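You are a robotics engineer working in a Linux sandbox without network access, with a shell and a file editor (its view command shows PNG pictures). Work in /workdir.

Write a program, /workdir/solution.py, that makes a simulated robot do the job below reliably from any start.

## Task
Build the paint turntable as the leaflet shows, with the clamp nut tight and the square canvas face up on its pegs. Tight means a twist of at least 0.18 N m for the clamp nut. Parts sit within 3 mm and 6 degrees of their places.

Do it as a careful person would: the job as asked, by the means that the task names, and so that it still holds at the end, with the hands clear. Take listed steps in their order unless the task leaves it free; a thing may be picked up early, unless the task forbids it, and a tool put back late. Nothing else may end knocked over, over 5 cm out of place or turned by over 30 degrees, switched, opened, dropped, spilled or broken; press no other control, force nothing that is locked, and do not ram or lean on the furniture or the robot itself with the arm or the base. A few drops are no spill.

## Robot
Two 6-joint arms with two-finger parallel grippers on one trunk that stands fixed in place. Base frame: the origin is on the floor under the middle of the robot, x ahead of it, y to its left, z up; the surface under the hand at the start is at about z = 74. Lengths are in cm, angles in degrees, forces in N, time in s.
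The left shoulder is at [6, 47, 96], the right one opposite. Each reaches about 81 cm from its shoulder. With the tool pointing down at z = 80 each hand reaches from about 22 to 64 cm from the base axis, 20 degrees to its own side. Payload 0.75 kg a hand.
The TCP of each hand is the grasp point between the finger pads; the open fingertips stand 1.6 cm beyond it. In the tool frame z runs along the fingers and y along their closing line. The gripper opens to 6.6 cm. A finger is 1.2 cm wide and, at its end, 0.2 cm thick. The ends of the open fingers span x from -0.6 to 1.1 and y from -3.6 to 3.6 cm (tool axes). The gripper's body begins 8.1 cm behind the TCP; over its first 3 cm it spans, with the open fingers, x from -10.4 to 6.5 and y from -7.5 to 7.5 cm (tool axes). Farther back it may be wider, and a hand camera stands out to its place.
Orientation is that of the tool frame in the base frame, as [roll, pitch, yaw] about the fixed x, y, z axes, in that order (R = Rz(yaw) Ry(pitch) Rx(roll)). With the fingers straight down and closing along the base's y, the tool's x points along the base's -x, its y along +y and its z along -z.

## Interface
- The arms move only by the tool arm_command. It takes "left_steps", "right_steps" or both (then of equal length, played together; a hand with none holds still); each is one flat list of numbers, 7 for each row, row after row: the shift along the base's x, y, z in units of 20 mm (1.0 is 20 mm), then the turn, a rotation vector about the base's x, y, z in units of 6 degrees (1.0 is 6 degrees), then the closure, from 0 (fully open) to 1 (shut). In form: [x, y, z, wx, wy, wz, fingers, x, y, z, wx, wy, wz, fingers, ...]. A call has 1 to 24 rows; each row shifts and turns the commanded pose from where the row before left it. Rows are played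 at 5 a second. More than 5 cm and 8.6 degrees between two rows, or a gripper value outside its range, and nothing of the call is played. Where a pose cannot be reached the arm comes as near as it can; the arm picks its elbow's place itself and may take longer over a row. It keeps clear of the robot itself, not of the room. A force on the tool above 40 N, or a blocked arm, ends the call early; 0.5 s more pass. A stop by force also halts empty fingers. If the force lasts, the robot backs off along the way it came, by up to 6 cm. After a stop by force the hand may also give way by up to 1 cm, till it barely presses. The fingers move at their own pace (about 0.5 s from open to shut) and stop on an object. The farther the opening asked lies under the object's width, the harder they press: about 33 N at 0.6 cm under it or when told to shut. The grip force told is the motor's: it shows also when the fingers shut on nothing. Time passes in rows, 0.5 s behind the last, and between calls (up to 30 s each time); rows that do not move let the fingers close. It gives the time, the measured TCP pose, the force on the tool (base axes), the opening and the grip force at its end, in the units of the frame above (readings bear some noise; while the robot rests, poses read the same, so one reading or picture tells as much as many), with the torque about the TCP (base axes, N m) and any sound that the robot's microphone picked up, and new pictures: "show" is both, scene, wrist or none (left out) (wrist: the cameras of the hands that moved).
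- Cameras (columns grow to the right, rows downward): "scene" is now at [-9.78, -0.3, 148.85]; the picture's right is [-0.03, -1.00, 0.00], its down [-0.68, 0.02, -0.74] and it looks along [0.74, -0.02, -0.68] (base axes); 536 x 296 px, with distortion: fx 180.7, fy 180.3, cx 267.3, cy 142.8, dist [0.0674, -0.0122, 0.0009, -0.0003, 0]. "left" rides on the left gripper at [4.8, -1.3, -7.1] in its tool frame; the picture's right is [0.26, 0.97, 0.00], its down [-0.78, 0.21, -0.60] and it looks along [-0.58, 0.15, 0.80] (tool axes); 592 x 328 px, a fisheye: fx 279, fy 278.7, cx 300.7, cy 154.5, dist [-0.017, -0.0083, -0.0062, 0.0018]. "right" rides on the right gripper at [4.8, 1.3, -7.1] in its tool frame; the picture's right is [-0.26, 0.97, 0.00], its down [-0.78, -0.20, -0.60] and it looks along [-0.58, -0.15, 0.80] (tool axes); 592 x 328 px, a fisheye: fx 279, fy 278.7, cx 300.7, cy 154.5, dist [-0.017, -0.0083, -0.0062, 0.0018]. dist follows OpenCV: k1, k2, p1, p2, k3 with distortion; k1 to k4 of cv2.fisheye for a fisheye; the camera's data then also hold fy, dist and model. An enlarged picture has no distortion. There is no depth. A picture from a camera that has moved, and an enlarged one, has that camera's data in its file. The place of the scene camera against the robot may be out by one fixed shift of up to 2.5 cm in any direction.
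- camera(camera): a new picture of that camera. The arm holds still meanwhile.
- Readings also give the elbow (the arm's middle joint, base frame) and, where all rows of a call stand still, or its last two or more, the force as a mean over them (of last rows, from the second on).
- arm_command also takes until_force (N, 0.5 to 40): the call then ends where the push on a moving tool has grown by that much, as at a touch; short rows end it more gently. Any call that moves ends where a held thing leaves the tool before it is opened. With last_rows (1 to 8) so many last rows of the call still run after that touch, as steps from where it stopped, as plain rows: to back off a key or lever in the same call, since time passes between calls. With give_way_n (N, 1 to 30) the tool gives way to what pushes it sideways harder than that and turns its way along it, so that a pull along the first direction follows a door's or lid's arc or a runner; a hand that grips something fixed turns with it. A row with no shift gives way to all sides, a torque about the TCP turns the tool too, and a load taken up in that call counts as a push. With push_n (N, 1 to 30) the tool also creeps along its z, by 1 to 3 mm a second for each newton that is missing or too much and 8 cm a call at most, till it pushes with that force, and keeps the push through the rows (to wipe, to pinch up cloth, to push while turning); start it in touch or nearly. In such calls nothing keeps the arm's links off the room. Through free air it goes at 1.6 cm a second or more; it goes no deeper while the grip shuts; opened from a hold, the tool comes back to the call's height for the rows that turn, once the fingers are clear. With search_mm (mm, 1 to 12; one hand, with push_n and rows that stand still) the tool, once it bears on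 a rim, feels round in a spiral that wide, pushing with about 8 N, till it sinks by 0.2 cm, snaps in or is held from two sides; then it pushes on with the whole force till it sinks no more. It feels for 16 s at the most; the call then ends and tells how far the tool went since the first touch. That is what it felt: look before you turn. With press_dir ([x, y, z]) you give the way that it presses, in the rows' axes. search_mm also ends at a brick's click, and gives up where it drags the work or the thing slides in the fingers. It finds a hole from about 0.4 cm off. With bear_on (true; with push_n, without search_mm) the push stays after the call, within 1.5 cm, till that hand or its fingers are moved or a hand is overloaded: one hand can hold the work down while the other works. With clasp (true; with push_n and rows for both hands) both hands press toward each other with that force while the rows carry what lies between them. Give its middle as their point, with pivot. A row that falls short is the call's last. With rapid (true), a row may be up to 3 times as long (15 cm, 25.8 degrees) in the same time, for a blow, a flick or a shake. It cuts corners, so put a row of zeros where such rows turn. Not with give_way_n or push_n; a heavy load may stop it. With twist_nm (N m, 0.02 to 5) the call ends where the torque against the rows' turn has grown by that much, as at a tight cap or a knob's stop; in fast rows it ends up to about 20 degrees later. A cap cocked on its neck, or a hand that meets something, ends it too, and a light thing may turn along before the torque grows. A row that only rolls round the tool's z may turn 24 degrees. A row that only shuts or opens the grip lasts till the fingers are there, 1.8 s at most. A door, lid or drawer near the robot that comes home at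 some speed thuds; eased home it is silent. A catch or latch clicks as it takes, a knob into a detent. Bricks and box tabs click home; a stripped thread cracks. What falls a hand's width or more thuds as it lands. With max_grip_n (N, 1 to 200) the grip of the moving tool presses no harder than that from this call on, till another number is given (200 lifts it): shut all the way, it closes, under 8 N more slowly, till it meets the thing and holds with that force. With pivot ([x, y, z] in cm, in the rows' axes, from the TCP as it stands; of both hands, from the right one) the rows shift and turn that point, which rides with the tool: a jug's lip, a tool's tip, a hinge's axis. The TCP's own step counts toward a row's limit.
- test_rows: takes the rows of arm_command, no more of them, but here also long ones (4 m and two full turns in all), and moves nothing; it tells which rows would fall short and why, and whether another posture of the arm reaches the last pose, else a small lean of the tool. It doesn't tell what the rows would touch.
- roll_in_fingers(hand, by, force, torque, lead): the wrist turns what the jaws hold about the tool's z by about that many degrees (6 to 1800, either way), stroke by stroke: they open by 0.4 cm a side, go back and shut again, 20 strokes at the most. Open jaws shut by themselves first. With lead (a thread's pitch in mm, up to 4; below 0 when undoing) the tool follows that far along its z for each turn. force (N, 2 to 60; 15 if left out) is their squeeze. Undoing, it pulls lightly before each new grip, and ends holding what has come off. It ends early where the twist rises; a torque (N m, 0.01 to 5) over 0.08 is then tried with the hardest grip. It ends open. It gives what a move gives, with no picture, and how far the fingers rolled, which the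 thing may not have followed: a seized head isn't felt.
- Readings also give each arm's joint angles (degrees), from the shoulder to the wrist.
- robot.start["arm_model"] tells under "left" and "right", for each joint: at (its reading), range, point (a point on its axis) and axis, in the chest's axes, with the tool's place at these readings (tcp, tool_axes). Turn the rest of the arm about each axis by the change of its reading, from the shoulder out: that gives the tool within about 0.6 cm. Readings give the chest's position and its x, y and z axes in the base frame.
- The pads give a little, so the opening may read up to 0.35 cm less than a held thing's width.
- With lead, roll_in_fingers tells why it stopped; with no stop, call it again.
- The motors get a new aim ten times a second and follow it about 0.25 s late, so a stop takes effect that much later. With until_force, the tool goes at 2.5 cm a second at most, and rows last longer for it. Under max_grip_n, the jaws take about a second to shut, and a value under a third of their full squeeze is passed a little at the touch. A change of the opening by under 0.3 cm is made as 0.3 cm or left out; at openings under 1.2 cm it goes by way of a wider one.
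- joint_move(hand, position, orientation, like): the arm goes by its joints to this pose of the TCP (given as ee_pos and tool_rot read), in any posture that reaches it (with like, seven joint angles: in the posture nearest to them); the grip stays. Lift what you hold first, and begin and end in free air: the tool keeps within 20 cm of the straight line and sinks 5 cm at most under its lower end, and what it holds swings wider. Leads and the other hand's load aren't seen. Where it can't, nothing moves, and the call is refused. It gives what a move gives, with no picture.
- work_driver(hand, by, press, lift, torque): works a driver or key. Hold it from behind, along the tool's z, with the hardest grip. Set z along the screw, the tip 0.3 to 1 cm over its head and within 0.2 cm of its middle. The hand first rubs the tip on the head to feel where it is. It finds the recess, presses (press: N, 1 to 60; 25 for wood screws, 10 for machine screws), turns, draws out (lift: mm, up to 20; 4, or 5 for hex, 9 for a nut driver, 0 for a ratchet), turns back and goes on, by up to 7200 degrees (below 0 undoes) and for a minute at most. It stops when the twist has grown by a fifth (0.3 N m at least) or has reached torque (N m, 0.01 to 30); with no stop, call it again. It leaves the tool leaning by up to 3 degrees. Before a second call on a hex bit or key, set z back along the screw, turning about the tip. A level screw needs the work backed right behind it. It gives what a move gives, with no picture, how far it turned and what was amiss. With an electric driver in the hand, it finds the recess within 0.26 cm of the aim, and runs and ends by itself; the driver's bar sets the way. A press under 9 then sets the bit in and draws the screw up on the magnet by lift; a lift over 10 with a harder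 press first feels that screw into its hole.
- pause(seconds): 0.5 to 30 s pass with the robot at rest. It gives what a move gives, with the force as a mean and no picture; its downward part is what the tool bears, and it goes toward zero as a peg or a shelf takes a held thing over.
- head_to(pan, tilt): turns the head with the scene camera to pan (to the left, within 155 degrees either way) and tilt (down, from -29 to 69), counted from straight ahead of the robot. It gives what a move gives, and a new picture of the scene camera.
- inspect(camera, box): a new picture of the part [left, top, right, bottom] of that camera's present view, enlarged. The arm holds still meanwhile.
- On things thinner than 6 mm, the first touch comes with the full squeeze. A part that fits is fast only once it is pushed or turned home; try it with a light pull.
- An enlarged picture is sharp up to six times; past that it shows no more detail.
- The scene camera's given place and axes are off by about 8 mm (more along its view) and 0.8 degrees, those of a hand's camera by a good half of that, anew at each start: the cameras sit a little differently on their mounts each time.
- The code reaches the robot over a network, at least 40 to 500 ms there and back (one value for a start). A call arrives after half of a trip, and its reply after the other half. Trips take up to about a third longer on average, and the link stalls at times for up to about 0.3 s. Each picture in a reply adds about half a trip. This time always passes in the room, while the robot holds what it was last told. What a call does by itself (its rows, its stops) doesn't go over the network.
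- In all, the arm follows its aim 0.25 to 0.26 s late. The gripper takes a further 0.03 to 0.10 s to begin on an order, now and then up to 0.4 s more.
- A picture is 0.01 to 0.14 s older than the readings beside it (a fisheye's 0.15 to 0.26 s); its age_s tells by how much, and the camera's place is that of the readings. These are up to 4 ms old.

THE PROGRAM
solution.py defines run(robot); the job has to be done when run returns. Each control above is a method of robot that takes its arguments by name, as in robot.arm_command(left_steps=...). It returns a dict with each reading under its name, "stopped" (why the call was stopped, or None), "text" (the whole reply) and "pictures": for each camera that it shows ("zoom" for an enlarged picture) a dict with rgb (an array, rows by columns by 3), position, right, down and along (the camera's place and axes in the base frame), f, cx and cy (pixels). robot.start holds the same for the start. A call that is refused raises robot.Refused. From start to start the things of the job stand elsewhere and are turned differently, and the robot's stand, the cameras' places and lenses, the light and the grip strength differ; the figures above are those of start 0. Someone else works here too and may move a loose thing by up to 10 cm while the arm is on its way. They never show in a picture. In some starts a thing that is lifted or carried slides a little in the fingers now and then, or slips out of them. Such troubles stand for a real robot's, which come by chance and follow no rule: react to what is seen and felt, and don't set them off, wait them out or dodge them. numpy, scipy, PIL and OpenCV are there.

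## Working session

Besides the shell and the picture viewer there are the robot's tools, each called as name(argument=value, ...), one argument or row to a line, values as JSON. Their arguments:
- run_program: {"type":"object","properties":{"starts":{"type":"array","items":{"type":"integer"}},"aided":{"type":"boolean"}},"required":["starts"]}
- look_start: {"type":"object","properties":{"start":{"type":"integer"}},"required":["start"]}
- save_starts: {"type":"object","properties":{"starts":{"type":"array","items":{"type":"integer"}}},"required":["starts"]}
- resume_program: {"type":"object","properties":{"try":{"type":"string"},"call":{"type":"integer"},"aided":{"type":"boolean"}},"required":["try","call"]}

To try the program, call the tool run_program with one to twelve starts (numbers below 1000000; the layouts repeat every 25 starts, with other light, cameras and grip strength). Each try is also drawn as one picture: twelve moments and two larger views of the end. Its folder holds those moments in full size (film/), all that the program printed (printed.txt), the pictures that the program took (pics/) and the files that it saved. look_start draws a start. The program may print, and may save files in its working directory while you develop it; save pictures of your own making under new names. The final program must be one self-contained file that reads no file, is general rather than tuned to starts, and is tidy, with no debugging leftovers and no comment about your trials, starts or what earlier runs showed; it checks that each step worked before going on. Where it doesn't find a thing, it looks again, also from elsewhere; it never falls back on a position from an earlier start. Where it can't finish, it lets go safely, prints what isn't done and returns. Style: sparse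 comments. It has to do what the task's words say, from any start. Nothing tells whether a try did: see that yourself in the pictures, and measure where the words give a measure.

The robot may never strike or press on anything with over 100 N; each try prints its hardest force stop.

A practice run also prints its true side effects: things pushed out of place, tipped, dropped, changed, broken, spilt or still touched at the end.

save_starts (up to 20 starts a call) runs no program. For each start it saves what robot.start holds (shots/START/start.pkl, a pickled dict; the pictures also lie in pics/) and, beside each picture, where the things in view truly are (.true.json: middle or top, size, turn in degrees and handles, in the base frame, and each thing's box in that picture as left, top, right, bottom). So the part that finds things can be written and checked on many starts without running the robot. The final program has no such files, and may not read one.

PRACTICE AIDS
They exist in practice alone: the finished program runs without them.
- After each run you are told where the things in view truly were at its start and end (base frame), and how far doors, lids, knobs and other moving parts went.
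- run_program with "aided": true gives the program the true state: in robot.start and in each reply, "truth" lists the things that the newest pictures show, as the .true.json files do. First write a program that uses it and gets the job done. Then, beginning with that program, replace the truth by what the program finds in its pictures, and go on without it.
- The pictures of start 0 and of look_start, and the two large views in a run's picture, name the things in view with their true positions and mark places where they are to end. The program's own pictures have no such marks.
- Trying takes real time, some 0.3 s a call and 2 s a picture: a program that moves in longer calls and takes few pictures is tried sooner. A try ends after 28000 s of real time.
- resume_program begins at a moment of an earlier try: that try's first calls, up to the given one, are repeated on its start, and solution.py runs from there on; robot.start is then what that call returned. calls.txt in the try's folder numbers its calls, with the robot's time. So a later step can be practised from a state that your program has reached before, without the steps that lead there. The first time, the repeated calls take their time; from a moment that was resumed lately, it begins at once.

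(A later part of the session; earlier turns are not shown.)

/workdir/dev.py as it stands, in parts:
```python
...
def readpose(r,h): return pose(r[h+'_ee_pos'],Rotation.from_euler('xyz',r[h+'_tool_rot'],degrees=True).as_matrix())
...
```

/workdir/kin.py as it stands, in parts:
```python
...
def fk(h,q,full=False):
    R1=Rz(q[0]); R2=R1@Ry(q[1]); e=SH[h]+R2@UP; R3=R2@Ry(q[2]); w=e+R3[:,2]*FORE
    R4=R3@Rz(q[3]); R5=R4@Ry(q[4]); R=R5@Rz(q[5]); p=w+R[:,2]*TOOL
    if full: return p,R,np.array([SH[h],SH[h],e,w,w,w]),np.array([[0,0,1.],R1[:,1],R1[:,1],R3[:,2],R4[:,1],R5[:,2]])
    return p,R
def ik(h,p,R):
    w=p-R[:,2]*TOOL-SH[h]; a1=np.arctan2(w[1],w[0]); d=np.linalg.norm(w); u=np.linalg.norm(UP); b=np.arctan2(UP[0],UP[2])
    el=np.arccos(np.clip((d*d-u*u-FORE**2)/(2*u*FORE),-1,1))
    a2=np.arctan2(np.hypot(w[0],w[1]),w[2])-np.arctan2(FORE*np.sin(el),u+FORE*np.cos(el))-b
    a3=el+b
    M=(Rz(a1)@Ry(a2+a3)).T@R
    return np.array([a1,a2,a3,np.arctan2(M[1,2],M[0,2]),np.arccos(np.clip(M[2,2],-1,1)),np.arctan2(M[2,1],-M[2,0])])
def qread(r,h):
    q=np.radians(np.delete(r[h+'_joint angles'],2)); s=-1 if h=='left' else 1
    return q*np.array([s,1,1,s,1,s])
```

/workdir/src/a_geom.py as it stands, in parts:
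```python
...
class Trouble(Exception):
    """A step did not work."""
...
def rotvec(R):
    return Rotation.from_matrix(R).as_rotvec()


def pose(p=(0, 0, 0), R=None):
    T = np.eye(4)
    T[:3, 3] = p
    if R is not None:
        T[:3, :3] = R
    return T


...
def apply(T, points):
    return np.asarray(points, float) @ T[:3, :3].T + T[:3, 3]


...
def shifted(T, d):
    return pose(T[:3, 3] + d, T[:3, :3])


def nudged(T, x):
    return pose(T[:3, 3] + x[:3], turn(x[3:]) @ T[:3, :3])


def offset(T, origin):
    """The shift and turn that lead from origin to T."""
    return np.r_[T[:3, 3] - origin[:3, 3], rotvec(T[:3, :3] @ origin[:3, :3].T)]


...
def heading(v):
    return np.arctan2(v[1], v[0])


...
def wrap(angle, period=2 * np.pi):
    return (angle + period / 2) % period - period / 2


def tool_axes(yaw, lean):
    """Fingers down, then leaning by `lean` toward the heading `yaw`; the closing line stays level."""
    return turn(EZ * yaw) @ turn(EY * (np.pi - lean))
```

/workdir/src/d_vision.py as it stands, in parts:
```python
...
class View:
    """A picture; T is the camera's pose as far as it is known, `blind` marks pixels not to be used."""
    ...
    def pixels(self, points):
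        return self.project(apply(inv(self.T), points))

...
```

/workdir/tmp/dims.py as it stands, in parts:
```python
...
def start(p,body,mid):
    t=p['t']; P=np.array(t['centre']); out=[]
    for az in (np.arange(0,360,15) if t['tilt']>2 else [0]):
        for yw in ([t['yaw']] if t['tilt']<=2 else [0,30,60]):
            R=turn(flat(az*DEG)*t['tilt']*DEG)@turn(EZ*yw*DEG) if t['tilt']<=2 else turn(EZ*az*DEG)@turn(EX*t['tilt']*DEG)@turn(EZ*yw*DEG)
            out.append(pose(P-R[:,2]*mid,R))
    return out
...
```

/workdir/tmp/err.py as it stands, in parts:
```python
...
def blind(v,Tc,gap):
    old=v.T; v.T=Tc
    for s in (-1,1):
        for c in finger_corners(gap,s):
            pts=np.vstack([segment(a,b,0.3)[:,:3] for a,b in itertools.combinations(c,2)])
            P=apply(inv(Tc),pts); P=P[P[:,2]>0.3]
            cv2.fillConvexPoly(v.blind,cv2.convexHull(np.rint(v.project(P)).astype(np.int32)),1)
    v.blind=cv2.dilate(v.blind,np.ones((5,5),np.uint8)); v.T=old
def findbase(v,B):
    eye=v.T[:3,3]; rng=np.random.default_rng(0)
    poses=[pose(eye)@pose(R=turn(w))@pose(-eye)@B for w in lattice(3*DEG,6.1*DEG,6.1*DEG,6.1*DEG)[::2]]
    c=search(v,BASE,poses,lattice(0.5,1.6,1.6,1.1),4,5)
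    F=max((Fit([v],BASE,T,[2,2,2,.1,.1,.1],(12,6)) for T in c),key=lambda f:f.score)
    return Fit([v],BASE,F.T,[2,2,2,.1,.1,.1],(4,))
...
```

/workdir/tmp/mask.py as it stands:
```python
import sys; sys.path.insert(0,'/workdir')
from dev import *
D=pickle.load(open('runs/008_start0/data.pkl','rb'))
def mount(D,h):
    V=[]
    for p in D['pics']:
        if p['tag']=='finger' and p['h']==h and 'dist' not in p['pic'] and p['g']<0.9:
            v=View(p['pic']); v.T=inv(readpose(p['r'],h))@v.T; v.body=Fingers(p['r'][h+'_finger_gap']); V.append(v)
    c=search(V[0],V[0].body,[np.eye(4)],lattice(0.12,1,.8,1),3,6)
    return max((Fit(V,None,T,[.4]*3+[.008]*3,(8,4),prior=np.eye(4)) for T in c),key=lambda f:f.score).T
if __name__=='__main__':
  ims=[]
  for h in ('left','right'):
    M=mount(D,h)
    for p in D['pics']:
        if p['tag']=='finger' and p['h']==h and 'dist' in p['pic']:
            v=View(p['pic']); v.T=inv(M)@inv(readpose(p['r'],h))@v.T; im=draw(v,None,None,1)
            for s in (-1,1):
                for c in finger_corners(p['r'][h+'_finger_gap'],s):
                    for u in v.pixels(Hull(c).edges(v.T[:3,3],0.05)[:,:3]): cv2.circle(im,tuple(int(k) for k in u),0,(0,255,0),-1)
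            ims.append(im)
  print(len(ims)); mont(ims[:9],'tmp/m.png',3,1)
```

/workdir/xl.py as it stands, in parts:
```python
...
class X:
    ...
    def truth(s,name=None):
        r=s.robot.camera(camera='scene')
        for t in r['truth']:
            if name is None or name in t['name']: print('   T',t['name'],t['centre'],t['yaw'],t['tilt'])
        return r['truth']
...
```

```bash
cd /workdir; cat > tmp/creep.py <<'E'
import sys; sys.path.insert(0,'/workdir'); sys.path.insert(0,'/workdir/tmp')
from dev import *
from mask import mount
from err import blind, findbase
import kin
h='right'; M=mount(pickle.load(open('runs/008_start0/data.pkl','rb')),h); B=pose([45.8,-4,BOARD]); E=None; last=None
for o in pickle.load(open('runs/012_start0/data.pkl','rb')):
    v=View(o['pic']); Tr=readpose(o['r'],h); Tc=inv(M)@inv(Tr)@v.T; v.T=Tr@Tc; blind(v,Tc,6.6)
    F=findbase(v,B) if E is None else Fit([v],BASE,E,[2,2,2,.1,.1,.1],(10,5,3)); E=F.T
    Tt=B@inv(F.T)@Tr
    qt=kin.ik(h,Tt[:3,3],Tt[:3,:3]); qr=kin.ik(h,Tr[:3,3],Tr[:3,:3])
    if last is None: d0=qt-qr; e0=offset(Tt,Tr); last=1
    print(o['tag'],round(o['t']),round(F.score,2),'read-cmd',(qr-o['q'])/DEG,'true-read',(qt-qr-d0)/DEG,(offset(Tt,Tr)-e0)[:3])
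E
python3 tmp/creep.py
```

```text
start 22 0.71 read-cmd [-0.09  0.37 -0.53  0.12 -0.27 -0.04] true-read [0. 0. 0. 0. 0. 0.] [0. 0. 0.]
start 27 0.72 read-cmd [-0.1   0.39 -0.52  0.12 -0.29 -0.05] true-read [ 0.    0.09 -0.17 -0.01  0.17 -0.  ] [0.01 0.02 0.01]
start 32 0.72 read-cmd [-0.1   0.43 -0.54  0.12 -0.31 -0.05] true-read [ 0.02  0.08 -0.16 -0.02  0.16  0.03] [0.01 0.02 0.01]
start 41 0.72 read-cmd [-0.11  0.4  -0.44  0.13 -0.39 -0.06] true-read [-0.01 -0.07  0.16  0.01 -0.15 -0.04] [-0.01 -0.02 -0.02]
start 58 0.72 read-cmd [-0.12  0.5  -0.52  0.13 -0.31 -0.07] true-read [-0.03 -0.02  0.05  0.03 -0.06 -0.06] [ 0.01 -0.01 -0.01]
(0, 3) 1 0.73 read-cmd [-0.36  0.54 -0.58  0.29 -0.29 -0.38] true-read [ 0.06 -0.02  0.01 -0.07  0.03  0.06] [-0.02 -0.    0.01]
(0, 3) 6 0.72 read-cmd [-0.33  0.54 -0.6   0.28 -0.27 -0.34] true-read [ 0.04 -0.06  0.09 -0.05 -0.02  0.01] [-0.03 -0.02  0.01]
(0, 3) 11 0.72 read-cmd [-0.3   0.53 -0.59  0.27 -0.28 -0.31] true-read [ 0.02 -0.02 -0.01 -0.03  0.07 -0.02] [-0.01 -0.02  0.02]
(0, 3) 20 0.72 read-cmd [-0.28  0.56 -0.64  0.29 -0.15 -0.4 ] true-read [ 0.07 -0.07  0.09 -0.08 -0.03  0.05] [-0.03 -0.01  0.02]
(0, 3) 37 0.72 read-cmd [-0.24  0.52 -0.58  0.28 -0.17 -0.35] true-read [ 0.11  0.09 -0.18 -0.13  0.18  0.15] [-0.02  0.04  0.01]
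(0, -3) 1 0.72 read-cmd [ 0.06  0.53 -0.57  0.16 -0.18 -0.19] true-read [-0.01  0.08 -0.22 -0.04  0.25 -0.03] [ 0.03 -0.    0.04]
(0, -3) 6 0.72 read-cmd [ 0.08  0.47 -0.44  0.04 -0.25 -0.13] true-read [ 0.03  0.06 -0.18 -0.07  0.2   0.06] [0.01 0.01 0.03]
(0, -3) 11 0.72 read-cmd [ 0.04  0.41 -0.39  0.05 -0.25 -0.17] true-read [ 0.06 -0.02  0.01 -0.05 -0.02  0.07] [-0.03  0.02  0.01]
(0, -3) 20 0.72 read-cmd [ 0.02  0.37 -0.33  0.06 -0.26 -0.2 ] true-read [ 0.03 -0.03  0.   -0.03  0.01  0.03] [-0.02  0.01  0.02]
(0, -3) 37 0.72 read-cmd [-0.01  0.34 -0.34  0.06 -0.22 -0.23] true-read [ 0.03 -0.11  0.16 -0.03 -0.13  0.03] [-0.04 -0.01  0.01]
(1, 3) 1 0.73 read-cmd [-0.02 -0.16 -0.26  0.06 -0.3  -0.22] true-read [-0.01  0.12 -0.2   0.01  0.17  0.04] [0.03 0.03 0.01]
(1, 3) 6 0.73 read-cmd [-0.04 -0.12 -0.29  0.06 -0.32 -0.24] true-read [-0.01  0.11 -0.18  0.02  0.14  0.02] [0.03 0.03 0.01]
(1, 3) 11 0.72 read-cmd [-0.06 -0.02 -0.42  0.07 -0.18 -0.26] true-read [-0.03  0.1  -0.16  0.04  0.13 -0.01] [0.03 0.02 0.01]
(1, 3) 20 0.72 read-cmd [-0.05  0.17 -0.65  0.06 -0.05 -0.15] true-read [-0.04  0.04 -0.05  0.05  0.03 -0.04] [0.03 0.01 0.01]
(1, 3) 38 0.72 read-cmd [-0.09  0.27 -0.65  0.07 -0.04 -0.19] true-read [-0.06  0.15 -0.25  0.04  0.23 -0.05] [0.05 0.01 0.01]
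(1, -3) 1 0.73 read-cmd [-0.08  1.42 -0.63  0.1  -0.02 -0.21] true-read [-0.01 -0.03  0.06  0.01 -0.03 -0.04] [-0.01 -0.02 -0.  ]
(1, -3) 6 0.72 read-cmd [-0.09  1.23 -0.47  0.1  -0.09 -0.22] true-read [-0.05  0.01 -0.03  0.08  0.06 -0.11] [ 0.01 -0.02  0.01]
(1, -3) 11 0.72 read-cmd [-0.11  1.1  -0.5   0.09 -0.02 -0.24] true-read [-0.01 -0.04  0.09 -0.01 -0.08 -0.01] [-0.   -0.01 -0.01]
(1, -3) 20 0.72 read-cmd [-0.1   0.97 -0.52  0.07  0.02 -0.12] true-read [-0.04  0.02  0.02  0.04 -0.03 -0.05] [ 0.01 -0.01 -0.03]
(1, -3) 37 0.72 read-cmd [-0.17  0.78 -0.59  0.18  0.09 -0.23] true-read [ 0.03  0.04 -0.13 -0.06  0.16  0.04] [-0.    0.01  0.03]
(2, 3) 1 0.74 read-cmd [-0.13  0.74 -0.83  0.08 -0.03 -0.13] true-read [-0.01  0.03 -0.01  0.   -0.03  0.04] [-0.01  0.01 -0.04]
(2, 3) 6 0.74 read-cmd [-0.12  0.66 -0.75  0.09 -0.03 -0.23] true-read [-0.01 -0.06  0.24  0.04 -0.28  0.05] [-0.04 -0.01 -0.08]
(2, 3) 11 0.74 read-cmd [-0.12  0.62 -0.72  0.09 -0.02 -0.23] true-read [-0.01 -0.13  0.38  0.04 -0.42  0.03] [-0.05 -0.02 -0.09]
(2, 3) 20 0.74 read-cmd [-0.1   0.52 -0.64  0.08 -0.   -0.21] true-read [-0.01 -0.1   0.28  0.03 -0.34  0.03] [-0.04 -0.01 -0.07]
(2, 3) 38 0.74 read-cmd [-0.05  0.45 -0.64 -0.03  0.08 -0.11] true-read [-0.05 -0.06  0.22  0.06 -0.28 -0.01] [-0.02 -0.02 -0.07]
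(2, -3) 1 0.73 read-cmd [-0.04  0.44 -0.14 -0.03  0.18 -0.11] true-read [-0.04 -0.09  0.22  0.02 -0.19 -0.05] [-0.01 -0.04 -0.04]
(2, -3) 6 0.73 read-cmd [-0.06  0.51 -0.38  0.07  0.15 -0.17] true-read [ 0.03 -0.06  0.08 -0.03 -0.04  0.05] [-0.03 -0.    0.  ]
(2, -3) 11 0.71 read-cmd [-0.04  0.47 -0.41  0.06  0.11 -0.16] true-read [-0.02 -0.05  0.06  0.03 -0.01 -0.06] [-0.01 -0.02  0.01]
(2, -3) 20 0.72 read-cmd [-0.04  0.38 -0.42  0.06  0.01 -0.15] true-read [-0.02 -0.06  0.11  0.05 -0.09 -0.06] [-0.01 -0.02 -0.01]
(2, -3) 38 0.72 read-cmd [-0.01  0.44 -0.57  0.05  0.11 -0.13] true-read [-0.02 -0.06  0.12  0.04 -0.08 -0.05] [-0.02 -0.02 -0.01]
(3, 3) 1 0.72 read-cmd [-0.02  0.41 -0.52 -0.1   0.04 -0.08] true-read [ 0.05 -0.07  0.16 -0.06 -0.17  0.07] [-0.    0.01  0.01]
(3, 3) 6 0.72 read-cmd [-0.01  0.44 -0.62 -0.11  0.12 -0.07] true-read [ 0.02 -0.01  0.03 -0.04 -0.05  0.02] [0.02 0.01 0.02]
(3, 3) 11 0.72 read-cmd [-0.05  0.46 -0.67  0.01  0.14 -0.16] true-read [-0.03 -0.09  0.22  0.04 -0.22 -0.08] [ 0.02 -0.02  0.  ]
(3, 3) 20 0.71 read-cmd [-0.05  0.46 -0.67  0.01  0.14 -0.16] true-read [-0.03 -0.15  0.31  0.05 -0.3  -0.09] [ 0.01 -0.03  0.01]
(3, 3) 38 0.72 read-cmd [-0.06  0.53 -0.77  0.01  0.28 -0.15] true-read [-0.03 -0.06  0.17  0.03 -0.17 -0.08] [ 0.03 -0.01  0.01]
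(3, -3) 1 0.72 read-cmd [-0.09  0.5  -0.74  0.06  0.11 -0.21] true-read [ 0.02 -0.11  0.22 -0.02 -0.17  0.03] [-0.04 -0.02 -0.02]
(3, -3) 6 0.72 read-cmd [-0.09  0.48 -0.67  0.06  0.06 -0.21] true-read [ 0.07 -0.04  0.06 -0.08 -0.01  0.13] [-0.04  0.01 -0.  ]
(3, -3) 11 0.71 read-cmd [-0.05  0.48 -0.69 -0.06  0.09 -0.12] true-read [ 0.02  0.03 -0.07 -0.04  0.11  0.05] [-0.01  0.    0.01]
(3, -3) 20 0.72 read-cmd [-0.07  0.48 -0.69 -0.05  0.09 -0.14] true-read [-0.03 -0.05  0.07  0.04 -0.01 -0.06] [-0.01 -0.03 -0.  ]
(3, -3) 37 0.71 read-cmd [-0.08  0.49 -0.71 -0.05  0.09 -0.15] true-read [-0.08 -0.13  0.24  0.1  -0.17 -0.16] [-0.01 -0.06 -0.02]
(4, 3) 1 0.73 read-cmd [-0.02  0.45 -0.6  -0.04 -0.27 -0.17] true-read [ 0.1  -0.02  0.08 -0.09 -0.13  0.16] [-0.06  0.07 -0.05]
(4, 3) 6 0.74 read-cmd [-0.02  0.5  -0.69 -0.04 -0.13 -0.16] true-read [ 0.09 -0.04  0.11 -0.07 -0.15  0.16] [-0.06  0.06 -0.05]
(4, 3) 11 0.73 read-cmd [-0.02  0.5  -0.69 -0.04 -0.13 -0.16] true-read [ 0.12  0.03 -0.02 -0.12 -0.03  0.22] [-0.06  0.08 -0.03]
(4, 3) 20 0.73 read-cmd [-0.03  0.56 -0.77 -0.03 -0.   -0.17] true-read [ 0.09 -0.13  0.32 -0.07 -0.34  0.15] [-0.08  0.04 -0.07]
(4, 3) 38 0.73 read-cmd [-0.01  0.55 -0.73 -0.05 -0.05 -0.05] true-read [-0.02 -0.12  0.21  0.03 -0.2  -0.  ] [-0.04  0.   -0.03]
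(4, -3) 1 0.72 read-cmd [-0.07  0.56 -0.69  0.07  0.31 -0.18] true-read [-0.03 -0.05  0.08  0.01 -0.05 -0.05] [-0.   -0.02 -0.  ]
(4, -3) 6 0.72 read-cmd [-0.07  0.57 -0.68  0.07  0.29 -0.18] true-read [-0.04 -0.14  0.27  0.03 -0.22 -0.08] [-0.02 -0.05 -0.02]
(4, -3) 11 0.71 read-cmd [-0.07  0.5  -0.58  0.07  0.16 -0.18] true-read [-0.05  0.05 -0.12  0.03  0.14 -0.07] [ 0.02 -0.01  0.01]
(4, -3) 20 0.72 read-cmd [-0.07  0.51 -0.61  0.05  0.18 -0.08] true-read [-0.05  0.   -0.02  0.04  0.04 -0.1 ] [ 0.02 -0.02  0.  ]
(4, -3) 37 0.71 read-cmd [-0.12  0.43 -0.46  0.16 -0.   -0.18] true-read [-0.05  0.01 -0.02  0.04  0.05 -0.09] [ 0.02 -0.02  0.01]
(5, 3) 1 0.73 read-cmd [-0.13  0.45 -0.54  0.12  0.02 -0.5 ] true-read [ 0.01  0.01 -0.01  0.01  0.01  0.01] [-0.01  0.01 -0.01]
(5, 3) 6 0.72 read-cmd [-0.14  0.5  -0.69  0.12  0.11 -0.51] true-read [ 0.02 -0.06  0.16  0.   -0.15  0.03] [-0.03 -0.   -0.03]
(5, 3) 11 0.73 read-cmd [-0.17  0.52 -0.74  0.13  0.14 -0.55] true-read [ 0.01 -0.03  0.07  0.01 -0.06  0.  ] [-0.02 -0.   -0.01]
(5, 3) 20 0.72 read-cmd [-0.15  0.55 -0.81  0.01  0.19 -0.48] true-read [ 0.05  0.04 -0.09 -0.09  0.12  0.07] [-0.01  0.01  0.  ]
(5, 3) 38 0.72 read-cmd [-0.18  0.55 -0.79  0.02  0.17 -0.52] true-read [ 0.03  0.07 -0.16 -0.06  0.18  0.06] [0.   0.02 0.01]
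(5, -3) 1 0.73 read-cmd [-0.14  0.53 -0.59  0.03 -0.07 -0.05] true-read [ 0.03  0.02 -0.05 -0.07  0.06  0.03] [-0.01  0.01  0.01]
(5, -3) 6 0.72 read-cmd [-0.12  0.49 -0.47  0.03 -0.15 -0.03] true-read [-0.06 -0.06  0.14  0.07 -0.12 -0.12] [ 0.   -0.04 -0.02]
(5, -3) 11 0.72 read-cmd [-0.16  0.51 -0.42  0.15 -0.22 -0.12] true-read [-0.01 -0.06  0.12 -0.   -0.09 -0.03] [-0.01 -0.02 -0.01]
(5, -3) 20 0.72 read-cmd [-0.14  0.47 -0.37  0.14 -0.23 -0.09] true-read [-0.06 -0.04  0.05  0.05  0.01 -0.11] [ 0.01 -0.04  0.01]
(5, -3) 37 0.72 read-cmd [-0.12  0.45 -0.4   0.14 -0.18 -0.07] true-read [-0.1  -0.17  0.28  0.12 -0.21 -0.19] [ 0.   -0.08  0.  ]
```

```bash
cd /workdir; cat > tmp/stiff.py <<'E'
import sys; sys.path.insert(0,'/workdir')
from dev import *
import kin
def tau(r,h):
    Tr=readpose(r,h); q=kin.ik(h,Tr[:3,3],Tr[:3,:3]); p,R,pts,ax=kin.fk(h,q,True)
    J=np.r_[np.cross(ax,p-pts).T/100,ax.T]
    return q,J.T@np.r_[r[h+'_contact_force'],r[h+'_wrist_torque']]
O=pickle.load(open('runs/012_start0/data.pkl','rb'))
E=[];T=[]
for o in O:
    q,t=tau(o['r'],'right'); E.append((q-o['q'])/DEG); T.append(t)
E=np.array(E);T=np.array(T)
for j in range(6):
    k,b=np.polyfit(T[:,j],E[:,j],1); print(j,'deg/Nm',round(k,2),'bias',round(b,2),'res deg',(E[:,j]-k*T[:,j]-b).std().round(3),'sd',E[:,j].std().round(2),'tau range',T[:,j].min().round(2),T[:,j].max().round(2))
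D=pickle.load(open('runs/008_start1/data.pkl','rb')); print(type(D['log'][0]),len(D['log'])); print({k:(v if k!='r' else '') for k,v in D['log'][5].items()} if isinstance(D['log'][0],dict) else [x for x in D['log'][5] if not isinstance(x,dict)])
E
python3 tmp/stiff.py; cat tmp/fr2.py
```

```text
0 deg/Nm -0.02 bias -0.09 res deg 0.083 sd 0.08 tau range -0.74 0.53
1 deg/Nm 0.11 bias 0.5 res deg 0.232 sd 0.23 tau range -0.61 0.55
2 deg/Nm 0.1 bias -0.58 res deg 0.141 sd 0.14 tau range -0.84 0.73
3 deg/Nm -0.05 bias 0.07 res deg 0.088 sd 0.09 tau range -0.3 0.22
4 deg/Nm -0.02 bias -0.04 res deg 0.177 sd 0.18 tau range -0.55 0.38
5 deg/Nm 0.54 bias -0.19 res deg 0.121 sd 0.12 tau range -0.04 0.05
<class 'dict'> 144
{'h': 'right', 'tag': '', 'p': array([ 30., -20., 105.]), 'R': array([[-1.,  0.,  0.],
       [ 0.,  1.,  0.],
       [ 0.,  0., -1.]]), 'r': ''}
import sys; sys.path.insert(0,'/workdir')
import pickle, numpy as np, kin, cv2
from scipy.spatial.transform import Rotation as Rot
np.set_printoptions(precision=2,suppress=True,linewidth=200)
D=pickle.load(open(f'runs/008_start0/data.pkl','rb')); h='right'
st=pickle.load(open('shots/0/start.pkl','rb'))
R0=Rot.from_euler('xyz',st[h+'_tool_rot'],degrees=True).as_matrix(); Rd=np.diag([-1,1,-1.])
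prev=None;pc=None
for l in [l for l in D['log'] if l['h']==h][:48]:
    r=l['r']; Rm=Rot.from_euler('xyz',r[h+'_tool_rot'],degrees=True).as_matrix(); pm=np.array(r[h+'_ee_pos'])
    Rc=l['R']@R0.T@Rd
    qm=kin.ik(h,pm,Rm); qc=kin.ik(h,l['p'],Rc)
    if prev is not None: print(l['tag'][:1],'e',l['p']-pm,Rot.from_matrix(Rc@Rm.T).as_rotvec(degrees=True),'eq',np.degrees(qc-qm),'mv',np.round(np.degrees(qm-prev),1))
    prev=qm
```

```bash
cd /workdir; python3 - <<'E'
from dev import *
import kin
for s in (0,5,11):
    st=pickle.load(open(f'shots/{s}/start.pkl','rb'))
    print(s,st['chest position'],st['head pan, tilt'])
print([ (np.round(rotvec(readpose(st,h)[:3,:3]@tool_axes(0,0).T)/DEG,0).tolist()) for s in range(20) for st in [pickle.load(open(f'shots/{s}/start.pkl','rb'))] for h in ('left','right')])
print([ (np.round(st[h+'_ee_pos']).tolist()) for s in range(20) for st in [pickle.load(open(f'shots/{s}/start.pkl','rb'))] for h in ('left','right')])
print(st['arm_model']['left'])
for h in ('left','right'): print(kin.fk(h,kin.qread(st,h))[0],st[h+'_ee_pos'],kin.ik(h,readpose(st,h)[:3,3],readpose(st,h)[:3,:3])/DEG,kin.qread(st,h)/DEG)
E
```

```text
0 [0.0, 0.0, 95.99] [-1.6, 42.6]
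5 [-0.01, 0.01, 96.0] [-1.1, 49.9]
11 [0.01, -0.01, 96.01] [-9.0, 55.0]
[[1.0, 0.0, -0.0], [-1.0, 0.0, 0.0], [1.0, 0.0, -0.0], [-1.0, 0.0, 0.0], [1.0, 0.0, -0.0], [-1.0, 1.0, 0.0], [1.0, 1.0, -0.0], [-1.0, 0.0, 0.0], [1.0, 0.0, -0.0], [-1.0, 0.0, 0.0], [1.0, 1.0, -0.0], [-1.0, 1.0, 0.0], [1.0, 1.0, -0.0], [-1.0, 0.0, 0.0], [1.0, 0.0, -0.0], [-0.0, 1.0, 0.0], [1.0, 0.0, -0.0], [-0.0, 1.0, 0.0], [1.0, 0.0, -0.0], [-1.0, 0.0, 0.0], [1.0, 0.0, -0.0], [-1.0, 1.0, 0.0], [-1.0, 1.0, 0.0], [-1.0, 0.0, 0.0], [1.0, 1.0, -0.0], [-1.0, 1.0, -0.0], [1.0, 0.0, -0.0], [-1.0, 0.0, 0.0], [1.0, 1.0, -0.0], [-1.0, 1.0, 0.0], [1.0, 1.0, -0.0], [-1.0, 0.0, 0.0], [1.0, 0.0, -0.0], [-1.0, 0.0, 0.0], [1.0, 1.0, -0.0], [-1.0, 0.0, 0.0], [1.0, 1.0, -0.0], [-1.0, 1.0, 0.0], [1.0, 0.0, -0.0], [-1.0, 0.0, 0.0]]
[[27.0, 9.0, 108.0], [32.0, -14.0, 101.0], [34.0, 11.0, 103.0], [31.0, -17.0, 108.0], [28.0, 7.0, 109.0], [33.0, -13.0, 102.0], [33.0, 11.0, 99.0], [27.0, -11.0, 106.0], [33.0, 12.0, 102.0], [32.0, -15.0, 101.0], [32.0, 14.0, 102.0], [39.0, -16.0, 96.0], [32.0, 14.0, 106.0], [26.0, -12.0, 108.0], [32.0, 15.0, 106.0], [32.0, -14.0, 104.0], [28.0, 8.0, 108.0], [43.0, -26.0, 99.0], [32.0, 14.0, 106.0], [27.0, -10.0, 107.0], [28.0, 5.0, 105.0], [37.0, -29.0, 108.0], [32.0, 73.0, 100.0], [33.0, -13.0, 102.0], [38.0, 17.0, 99.0], [31.0, -17.0, 108.0], [26.0, 12.0, 108.0], [27.0, -10.0, 106.0], [38.0, 16.0, 96.0], [38.0, -16.0, 99.0], [37.0, 20.0, 101.0], [32.0, -15.0, 106.0], [26.0, 12.0, 107.0], [33.0, -12.0, 104.0], [32.0, 14.0, 104.0], [33.0, -13.0, 105.0], [38.0, 17.0, 98.0], [32.0, -14.0, 106.0], [27.0, 9.0, 107.0], [33.0, -14.0, 100.0]]
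{'at': [-44.83, 2.79, 0.0, 99.07, -0.09, 79.74, -44.63], 'range': [[-175.0, 175.0], [-104.0, 70.0], [0.0, 0.0], [2.0, 178.0], [-175.0, 175.0], [-105.0, 126.0], [-175.0, 175.0]], 'point': [[6.0, 47.0, -4.8], [6.0, 47.0, 0.0], [6.0, 47.0, 0.0], [11.25, 52.22, 29.67], [25.14, 66.02, 25.56], [32.08, 72.92, 23.51], [31.86, 72.73, 13.04]], 'axis': [[0.0, 0.0, -1.0], [-0.7051, 0.7092, 0.0], [0.0, 0.0, 0.0], [-0.7051, 0.7092, 0.0], [-0.694, -0.69, 0.2056], [-0.7048, 0.7094, 0.0016], [0.0209, 0.0186, 0.9996]], 'slides': [False, False, False, False, False, False, False], 'tcp': [31.66, 72.55, 3.54], 'tool_axes': [[-0.9998, -0.0039, 0.0202], [-0.0043, 0.9998, -0.0185], [-0.0201, -0.0186, -0.9996]]}
[31.67 72.54 99.51] [31.65, 72.54, 99.54] [44.84  2.78 99.07  0.06 79.77 44.62] [44.8  2.8 99.1  0.1 79.7 44.6]
[ 32.83 -12.9  101.61] [32.86, -12.91, 101.67] [51.78 15.48 77.72 -0.04 87.66 51.58] [51.8 15.5 77.8  0.  87.6 51.6]
```

```bash
cd /workdir; cat > src/e_arm.py <<'E'
# ---------------------------------------------------------------- the arms

UPPER, FOREARM, HAND = np.array([5.955, 0, 30.0]), 30.0, 19.98
JOINT_LOW, JOINT_HIGH = np.array([[-170, -100, 15, -168, -100, -168], [170, 68, 170, 168, 120, 168]]) * DEG
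OPENING = 6.6


def about_y(a):
    return np.array([[np.cos(a), 0, np.sin(a)], [0, 1, 0], [-np.sin(a), 0, np.cos(a)]])


def about_z(a):
    return np.array([[np.cos(a), -np.sin(a), 0], [np.sin(a), np.cos(a), 0], [0, 0, 1]])


def forward(shoulder, q):
    upper = about_z(q[0]) @ about_y(q[1])
    fore = upper @ about_y(q[2])
    tool = fore @ about_z(q[3]) @ about_y(q[4]) @ about_z(q[5])
    return pose(shoulder + upper @ UPPER + fore[:, 2] * FOREARM + tool[:, 2] * HAND, tool)


def inverse(shoulder, T, near):
    """The joint angles for tool pose T with the wrist posture that lies closest to `near`."""
    wrist = T[:3, 3] - T[:3, 2] * HAND - shoulder
    upper, kink = np.linalg.norm(UPPER), np.arctan2(UPPER[0], UPPER[2])
    bend = np.arccos(np.clip((wrist @ wrist - upper ** 2 - FOREARM ** 2) / (2 * upper * FOREARM), -1, 1))
    lift = (np.arctan2(np.hypot(*wrist[:2]), wrist[2]) - kink
            - np.arctan2(FOREARM * np.sin(bend), upper + FOREARM * np.cos(bend)))
    M = (about_z(heading(wrist)) @ about_y(lift + bend + kink)).T @ T[:3, :3]
    roll, pitch, twist = np.arctan2(M[1, 2], M[0, 2]), np.arccos(np.clip(M[2, 2], -1, 1)), np.arctan2(M[2, 1], -M[2, 0])
    if abs(wrap(roll - near[3])) > np.pi / 2:
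        roll, pitch, twist = wrap(roll + np.pi), -pitch, wrap(twist + np.pi)
    return np.array([heading(wrist), lift, bend + kink, roll, pitch, twist])


def between(A, B, step=3.0, turn_step=6 * DEG):
    """Poses along the straight way from A to B, without A."""
    way = offset(B, A)
    n = int(max(np.linalg.norm(way[:3]) / step, np.linalg.norm(way[3:]) / turn_step)) + 1
    return [nudged(A, way * k / n) for k in range(1, n + 1)]


class Friction:
    """Learns by how much each joint's command has to lead it: a sag, plus a band in the way of travel."""

    def __init__(self):
        self.state = np.array([[0, -0.5, 0.4, 0, 0, 0], [0.2, 0.65, 0.4, 0.2, 0.28, 0.25]]).T * DEG
        self.cov = np.tile(np.diag([0.4, 0.12]) ** 2, (6, 1, 1)) * DEG ** 2

    def lead(self, way):
        return self.state[:, 0] + self.state[:, 1] * way

    def loosen(self, travel):
        self.cov += np.diag([0.03 * DEG + 0.012 * travel, 0.012 * DEG + 0.003 * travel]) ** 2

    def learn(self, way, lead):
        for j in np.flatnonzero(np.abs(way) == 1):
            row = np.array([1, way[j]])
            gain = self.cov[j] @ row / (row @ self.cov[j] @ row + (0.03 * DEG) ** 2)
            self.state[j] += gain * (lead[j] - row @ self.state[j])
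            self.cov[j] -= np.outer(gain, row @ self.cov[j])
        self.state[:, 1] = np.clip(self.state[:, 1], 0.05 * DEG, 1.4 * DEG)


class Arm:
    """One arm, moved in true poses: `zero` holds what its joint readings lack of the truth."""

    def __init__(self, robot, name):
        self.robot, self.name, self.side = robot, name, 1 if name == "left" else -1
        self.shoulder = np.array(robot.start["chest position"]) + [6, 47 * self.side, 0]
        self.zero, self.read, self.friction = np.zeros(6), np.zeros(6), Friction()
        self.closure, self.squeeze = 0.0, 200
        self.take(robot.start)
        self.aim = forward(self.shoulder, self.read + self.friction.lead(0))

    def take(self, reply):
        axes = Rotation.from_euler("xyz", reply[self.name + "_tool_rot"], degrees=True).as_matrix()
        self.told = pose(reply[self.name + "_ee_pos"], axes)
        self.read = inverse(self.shoulder, self.told, self.read)
        self.gap, self.grip_force = reply[self.name + "_finger_gap"], reply[self.name + "_gripper_force"]
        self.reply = reply

    @property
    def T(self):
        return forward(self.shoulder, self.read + self.zero)

    def joints(self, T, near=None):
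        return inverse(self.shoulder, T, self.read if near is None else near) - self.zero

    def reaches(self, T, spare=0.0):
        q = self.joints(T, np.zeros(6))
        stretch = np.linalg.norm(T[:3, 3] - T[:3, 2] * HAND - self.shoulder)
        return 16 < stretch < 59.9 - spare and (q > JOINT_LOW).all() and (q < JOINT_HIGH).all()

    def play(self, aims, **options):
        """Sends the commanded pose through `aims`."""
        poses = [self.aim]
        for aim in aims:
            poses += between(poses[-1], aim, 4.8, 8.4 * DEG)
        rows = [np.r_[offset(b, a) / ([2] * 3 + [6 * DEG] * 3), self.closure] for a, b in zip(poses, poses[1:])]
        for k in range(0, len(rows), 24):
            steps = [float(v) for v in np.concatenate(rows[k:k + 24])]
            self.take(self.robot.arm_command(**{self.name + "_steps": steps}, max_grip_n=self.squeeze, **options))
            if self.reply["stopped"]:
                self.aim = forward(self.shoulder, self.read + self.friction.lead(0))
                self.friction.loosen(30 * DEG)
                raise Trouble(f"the {self.name} arm was stopped: {self.reply['stopped']}")
        self.aim = poses[-1]

    def follow(self, path, free=True):
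        """Moves along true poses, leading each joint by its friction, and eases off at the end."""
        start = at = self.read
        aims, way = [], np.zeros(6)
        for T in path:
            q = self.joints(T, at)
            way = np.where(np.abs(q - at) > 0.025 * DEG, np.sign(q - at), way)
            led, at = q + self.friction.lead(way), q
            aims.append(forward(self.shoulder, led))
        self.play(aims + aims[-1:] * 2 + [forward(self.shoulder, at + self.friction.lead(0))])
        if free:
            self.friction.loosen(np.abs(at - start).max())
            self.friction.learn(way, led - self.read)

    def go(self, *stops, step=3.0, free=True):
        path = [self.T]
        for T in stops:
            path += between(path[-1], T, step)
        self.follow(path[1:], free)

    def miss(self, T, point=(0, 0, 0)):
        return np.linalg.norm(apply(T, point) - apply(self.T, point)) + 3 * np.linalg.norm(offset(T, self.T)[3:])

    def settle(self, T, within=0.06, point=(0, 0, 0), tries=7):
        for _ in range(tries):
            if self.miss(T, point) < within:
                return True
            self.go(T)
        return self.miss(T, point) < within

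    def fingers(self, gap, squeeze=200):
        self.closure, self.squeeze = float(np.clip(1 - gap / OPENING, 0, 1)), squeeze
        self.play([self.aim] * 4)

    def rest(self, seconds=0.5):
        self.take(self.robot.pause(seconds=seconds))


E
cat > solution.py <<'E'
import sys; sys.path.insert(0,'/workdir')
from dev import *
def run(robot):
    L,R=Arm(robot,'left'),Arm(robot,'right'); rng=np.random.default_rng(0)
    L.go(pose([25,45,110],tool_axes(0,0)))
    a=R
    for p,yaw,lean in (([45.8,-4,90],45,5),([50,-4,88],45,25),([38,-20,95],0,0)):
        T=pose(p,tool_axes(yaw*DEG,lean*DEG))
        for k in range(5):
            a.go(T); print('go',k,offset(a.T,T)*[1,1,1,57,57,57])
        print('  fr',a.friction.state.T/DEG)
        for d in ([0,0,-.3],[0,0,-.3],[0,0,-.3],[.1,0,0],[0,.1,0],[-.2,0,0],[0,0,1]):
            T=shifted(T,d); o=[]
            for k in range(2):
                a.go(T); o.append(offset(a.T,T)[:3])
            print(d,*o)
        a.rest(10); print('rest',offset(a.T,T)[:3])
    # gripper shape
    robot.head_to(pan=0,tilt=36); pics=[]
    a.go(pose([36,-3,108],tool_axes(0,0)))
    for yaw,lean in ((0,0),(90,0),(45,0),(90,80),(45,60)):
        a.go(pose([36,-3,108],tool_axes(yaw*DEG,lean*DEG))); a.rest()
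        v=View(robot.camera(camera='scene')['pictures']['scene']); u=v.pixels(apply(a.T,[0,0,-10]))
        pics.append((robot.inspect(camera='scene',box=[int(u[0]-90),int(u[1]-50),int(u[0]+90),int(u[1]+50)])['pictures']['zoom'],a.T))
    pickle.dump(pics,open('data.pkl','wb'))
E
```

```text
(no output)
```

run_program(
  starts=[0],
  aided=true,
)

```text
start 0: the program ran to its end; ended at 166 s after 84 calls; force stops 0; side effects: none; picture: runs/013_start0/film.png
truly, at the start (base frame, cm): thrust bearing middle [30.4, 17.9, 75.4], turned 171.0 degrees; turntable hub middle [40.3, 24.5, 77.5], turned -90.0 degrees; turntable arm middle [51.3, 28.6, 75.5], turned -80.0 degrees; turntable arm middle [56.8, 26.0, 75.5], turned -90.0 degrees; thick washer middle [43.8, 15.3, 75.1], turned 20.0 degrees; canvas peg middle [40.2, 19.5, 77.0], turned -88.0 degrees; canvas peg middle [61.5, 31.9, 77.0], turned -167.0 degrees; canvas peg middle [48.7, 14.2, 77.0], turned -155.0 degrees; canvas peg middle [29.1, 27.6, 77.0], turned 117.0 degrees; square canvas middle [45.8, -41.6, 82.5], turned -90.0 degrees; splash wall middle [45.8, -21.9, 80.4], turned 0.0 degrees; splash wall middle [45.8, -26.4, 80.4], turned 0.0 degrees; splash wall middle [45.8, -30.9, 80.4], turned 0.0 degrees; splash wall middle [45.8, -35.4, 80.4], turned 0.0 degrees; clamp nut middle [63.6, 27.0, 75.2], turned 63.0 degrees; turntable base middle [45.8, -4.0, 77.2], turned -90.0 degrees
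truly, at the end (base frame, cm): thrust bearing middle [30.4, 17.9, 75.4], turned 171.0 degrees; turntable hub middle [40.3, 24.5, 77.5], turned -90.0 degrees; turntable arm middle [51.3, 28.6, 75.5], turned -80.0 degrees; turntable arm middle [56.8, 26.0, 75.5], turned -90.0 degrees; thick washer middle [43.8, 15.3, 75.1], turned 20.0 degrees; canvas peg middle [40.2, 19.5, 77.0], turned -88.0 degrees; canvas peg middle [61.5, 31.9, 77.0], turned -167.0 degrees; canvas peg middle [48.7, 14.2, 77.0], turned -155.0 degrees; canvas peg middle [29.1, 27.6, 77.0], turned 117.0 degrees; square canvas middle [45.8, -41.6, 82.5], turned -90.0 degrees; splash wall middle [45.8, -21.9, 80.4], turned 0.0 degrees; splash wall middle [45.8, -26.4, 80.4], turned 0.0 degrees; splash wall middle [45.8, -30.9, 80.4], turned 0.0 degrees; splash wall middle [45.8, -35.4, 80.4], turned 0.0 degrees; clamp nut middle [63.6, 27.0, 75.2], turned 63.0 degrees; turntable base middle [45.8, -4.0, 77.2], turned -90.0 degrees
go 0 [ 0.   -0.11 -0.49 -0.21  1.19  0.05]
go 1 [-0.16  0.   -1.01 -0.56  0.56  0.1 ]
go 2 [-0.05  0.06 -0.24 -0.14  0.    0.09]
go 3 [-0.03 -0.06  0.29 -0.    0.14  0.01]
go 4 [ 0.04 -0.    0.24  0.14 -0.   -0.09]
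  fr [[ 0.26 -1.84  1.47 -0.78 -1.09  0.35]
 [ 0.17  0.99  0.19  0.13  0.14  0.22]]
[0, 0, -0.3] [-0.05  0.03 -0.03] [-0.08 -0.01 -0.03]
[0, 0, -0.3] [-0.02  0.01  0.14] [ 0.04 -0.01 -0.09]
[0, 0, -0.3] [ 0.    0.01 -0.  ] [-0.05 -0.09 -0.13]
[0.1, 0, 0] [ 0.03  0.06 -0.16] [-0.01  0.09  0.12]
[0, 0.1, 0] [-0.02 -0.02  0.13] [0.04 0.13 0.38]
[-0.2, 0, 0] [ 0.11 -0.    0.05] [-0.04 -0.07 -0.47]
[0, 0, 1] [-0.02 -0.09 -0.2 ] [-0.01 -0.07  0.03]
rest [-0.06 -0.07  0.18]
go 0 [-0.17 -0.07  0.16  0.06  0.06  0.24]
go 1 [-0.05  0.07  0.35  0.13 -0.01  0.34]
go 2 [ 0.07 -0.03 -0.23 -0.13  0.01 -0.14]
go 3 [-0.03  0.03 -0.06 -0.07  0.07  0.3 ]
go 4 [ 0.06  0.02 -0.08  0.14 -0.14 -0.1 ]
  fr [[ 0.23 -1.32  0.51 -1.15 -0.43  1.  ]
 [ 0.16  1.01  0.08  0.1   0.05  0.19]]
[0, 0, -0.3] [-0.05  0.1   0.07] [ 0.04 -0.01  0.04]
[0, 0, -0.3] [-0.04 -0.05 -0.04] [-0.04 -0.07 -0.13]
[0, 0, -0.3] [-0.18 -0.14 -0.07] [ 0.03  0.08 -0.09]
[0.1, 0, 0] [-0.1   0.01 -0.  ] [ 0.05 -0.01  0.09]
[0, 0.1, 0] [ 0.02 -0.1   0.12] [ 0.05  0.09 -0.  ]
[-0.2, 0, 0] [-0.02  0.17 -0.03] [ 0.08 -0.11  0.12]
[0, 0, 1] [-0.04 -0.03 -0.19] [ 0.08 -0.09  0.08]
rest [ 0.09 -0.06  0.18]
go 0 [ 0.22 -0.04  0.69  0.3  -1.89 -0.19]
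go 1 [-0.13 -0.13 -0.5  -0.4   0.8  -0.2 ]
go 2 [ 0.02  0.02 -0.17 -0.   -0.   -0.1 ]
go 3 [ 0.01  0.03  0.04 -0.1   0.1  -0.2 ]
go 4 [ 0.03  0.    0.11  0.1  -0.2  -0.2 ]
  fr [[ 0.1  -0.52  0.24 -0.32  0.01  0.02]
 [ 0.16  0.77  0.28  0.12  0.05  0.12]]
[0, 0, -0.3] [-0.02 -0.03  0.  ] [0.04 0.02 0.11]
[0, 0, -0.3] [-0.15 -0.05 -0.11] [-0.1  -0.08 -0.14]
[0, 0, -0.3] [-0.08  0.09  0.08] [-0.06  0.07 -0.02]
[0.1, 0, 0] [-0.06 -0.03 -0.03] [ 0.11  0.07 -0.01]
[0, 0.1, 0] [ 0.03  0.08 -0.  ] [-0.02  0.03  0.02]
[-0.2, 0, 0] [ 0.09 -0.04  0.08] [ 0.   -0.02  0.02]
[0, 0, 1] [-0.13 -0.03  0.02] [-0.09 -0.06  0.04]
rest [-0.07  0.01  0.06]
```

```bash
cd /workdir; cp runs/013_start0/data.pkl tmp/gripper.pkl; cat > solution.py <<'E'
import sys; sys.path.insert(0,'/workdir')
from dev import *
def run(robot):
    L,R=Arm(robot,'left'),Arm(robot,'right'); rng=np.random.default_rng(0)
    L.go(pose([25,45,110],tool_axes(0,0)))
    a=R; log=[]
    a.go(pose([45.8,-4,88],tool_axes(45*DEG,15*DEG))); a.rest(30); a.rest(30)
    q0=inverse(a.shoulder,a.aim,a.read)
    def do(tag,*qs):
        a.play([forward(a.shoulder,q) for q in qs]); log.append((tag,[q-q0 for q in qs],a.read-q0,a.reply['clock'],a.told))
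    do('0',q0)
    for j,A in ((1,1.4),(2,0.9),(0,.5),(4,.6)):
        e=np.eye(6)[j]*DEG*A
        for x in np.r_[np.linspace(0,1,15),np.linspace(1,-1,29),np.linspace(-1,0,15)]: do(('ramp',j),q0+e*x)
    for j,As in ((1,(.6,.8,1,1.2,1.5,2)),(2,(.3,.45,.6,.75,.9,1.3))):
        for n in (1,3):
            for A in As:
                for s in (1,-1):
                    c=q0+np.eye(6)[j]*(a.read-q0-log[0][2])[j]
                    do(('pulse',j,n,s*A),*([c+np.eye(6)[j]*DEG*A*s]*n+[c]))
    pickle.dump(log,open('data.pkl','wb'))
E
```

```text
(no output)
```

run_program(
  starts=[0],
  aided=true,
)

```text
start 0: the program ran to its end; ended at 353 s after 289 calls; force stops 0; side effects: none; picture: runs/014_start0/film.png
truly, at the start (base frame, cm): thrust bearing middle [30.4, 17.9, 75.4], turned 171.0 degrees; turntable hub middle [40.3, 24.5, 77.5], turned -90.0 degrees; turntable arm middle [51.3, 28.6, 75.5], turned -80.0 degrees; turntable arm middle [56.8, 26.0, 75.5], turned -90.0 degrees; thick washer middle [43.8, 15.3, 75.1], turned 20.0 degrees; canvas peg middle [40.2, 19.5, 77.0], turned -88.0 degrees; canvas peg middle [61.5, 31.9, 77.0], turned -167.0 degrees; canvas peg middle [48.7, 14.2, 77.0], turned -155.0 degrees; canvas peg middle [29.1, 27.6, 77.0], turned 117.0 degrees; square canvas middle [45.8, -41.6, 82.5], turned -90.0 degrees; splash wall middle [45.8, -21.9, 80.4], turned 0.0 degrees; splash wall middle [45.8, -26.4, 80.4], turned 0.0 degrees; splash wall middle [45.8, -30.9, 80.4], turned 0.0 degrees; splash wall middle [45.8, -35.4, 80.4], turned 0.0 degrees; clamp nut middle [63.6, 27.0, 75.2], turned 63.0 degrees; turntable base middle [45.8, -4.0, 77.2], turned -90.0 degrees
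truly, at the end (base frame, cm): thrust bearing middle [30.4, 17.9, 75.4], turned 171.0 degrees; turntable hub middle [40.3, 24.5, 77.5], turned -90.0 degrees; turntable arm middle [51.3, 28.6, 75.5], turned -80.0 degrees; turntable arm middle [56.8, 26.0, 75.5], turned -90.0 degrees; thick washer middle [43.8, 15.3, 75.1], turned 20.0 degrees; canvas peg middle [40.2, 19.5, 77.0], turned -88.0 degrees; canvas peg middle [61.5, 31.9, 77.0], turned -167.0 degrees; canvas peg middle [48.7, 14.2, 77.0], turned -155.0 degrees; canvas peg middle [29.1, 27.6, 77.0], turned 117.0 degrees; square canvas middle [45.8, -41.6, 82.5], turned -90.0 degrees; splash wall middle [45.8, -21.9, 80.4], turned 0.0 degrees; splash wall middle [45.8, -26.4, 80.4], turned 0.0 degrees; splash wall middle [45.8, -30.9, 80.4], turned 0.0 degrees; splash wall middle [45.8, -35.4, 80.4], turned 0.0 degrees; clamp nut middle [63.6, 27.0, 75.2], turned 63.0 degrees; turntable base middle [45.8, -4.0, 77.2], turned -90.0 degrees
```

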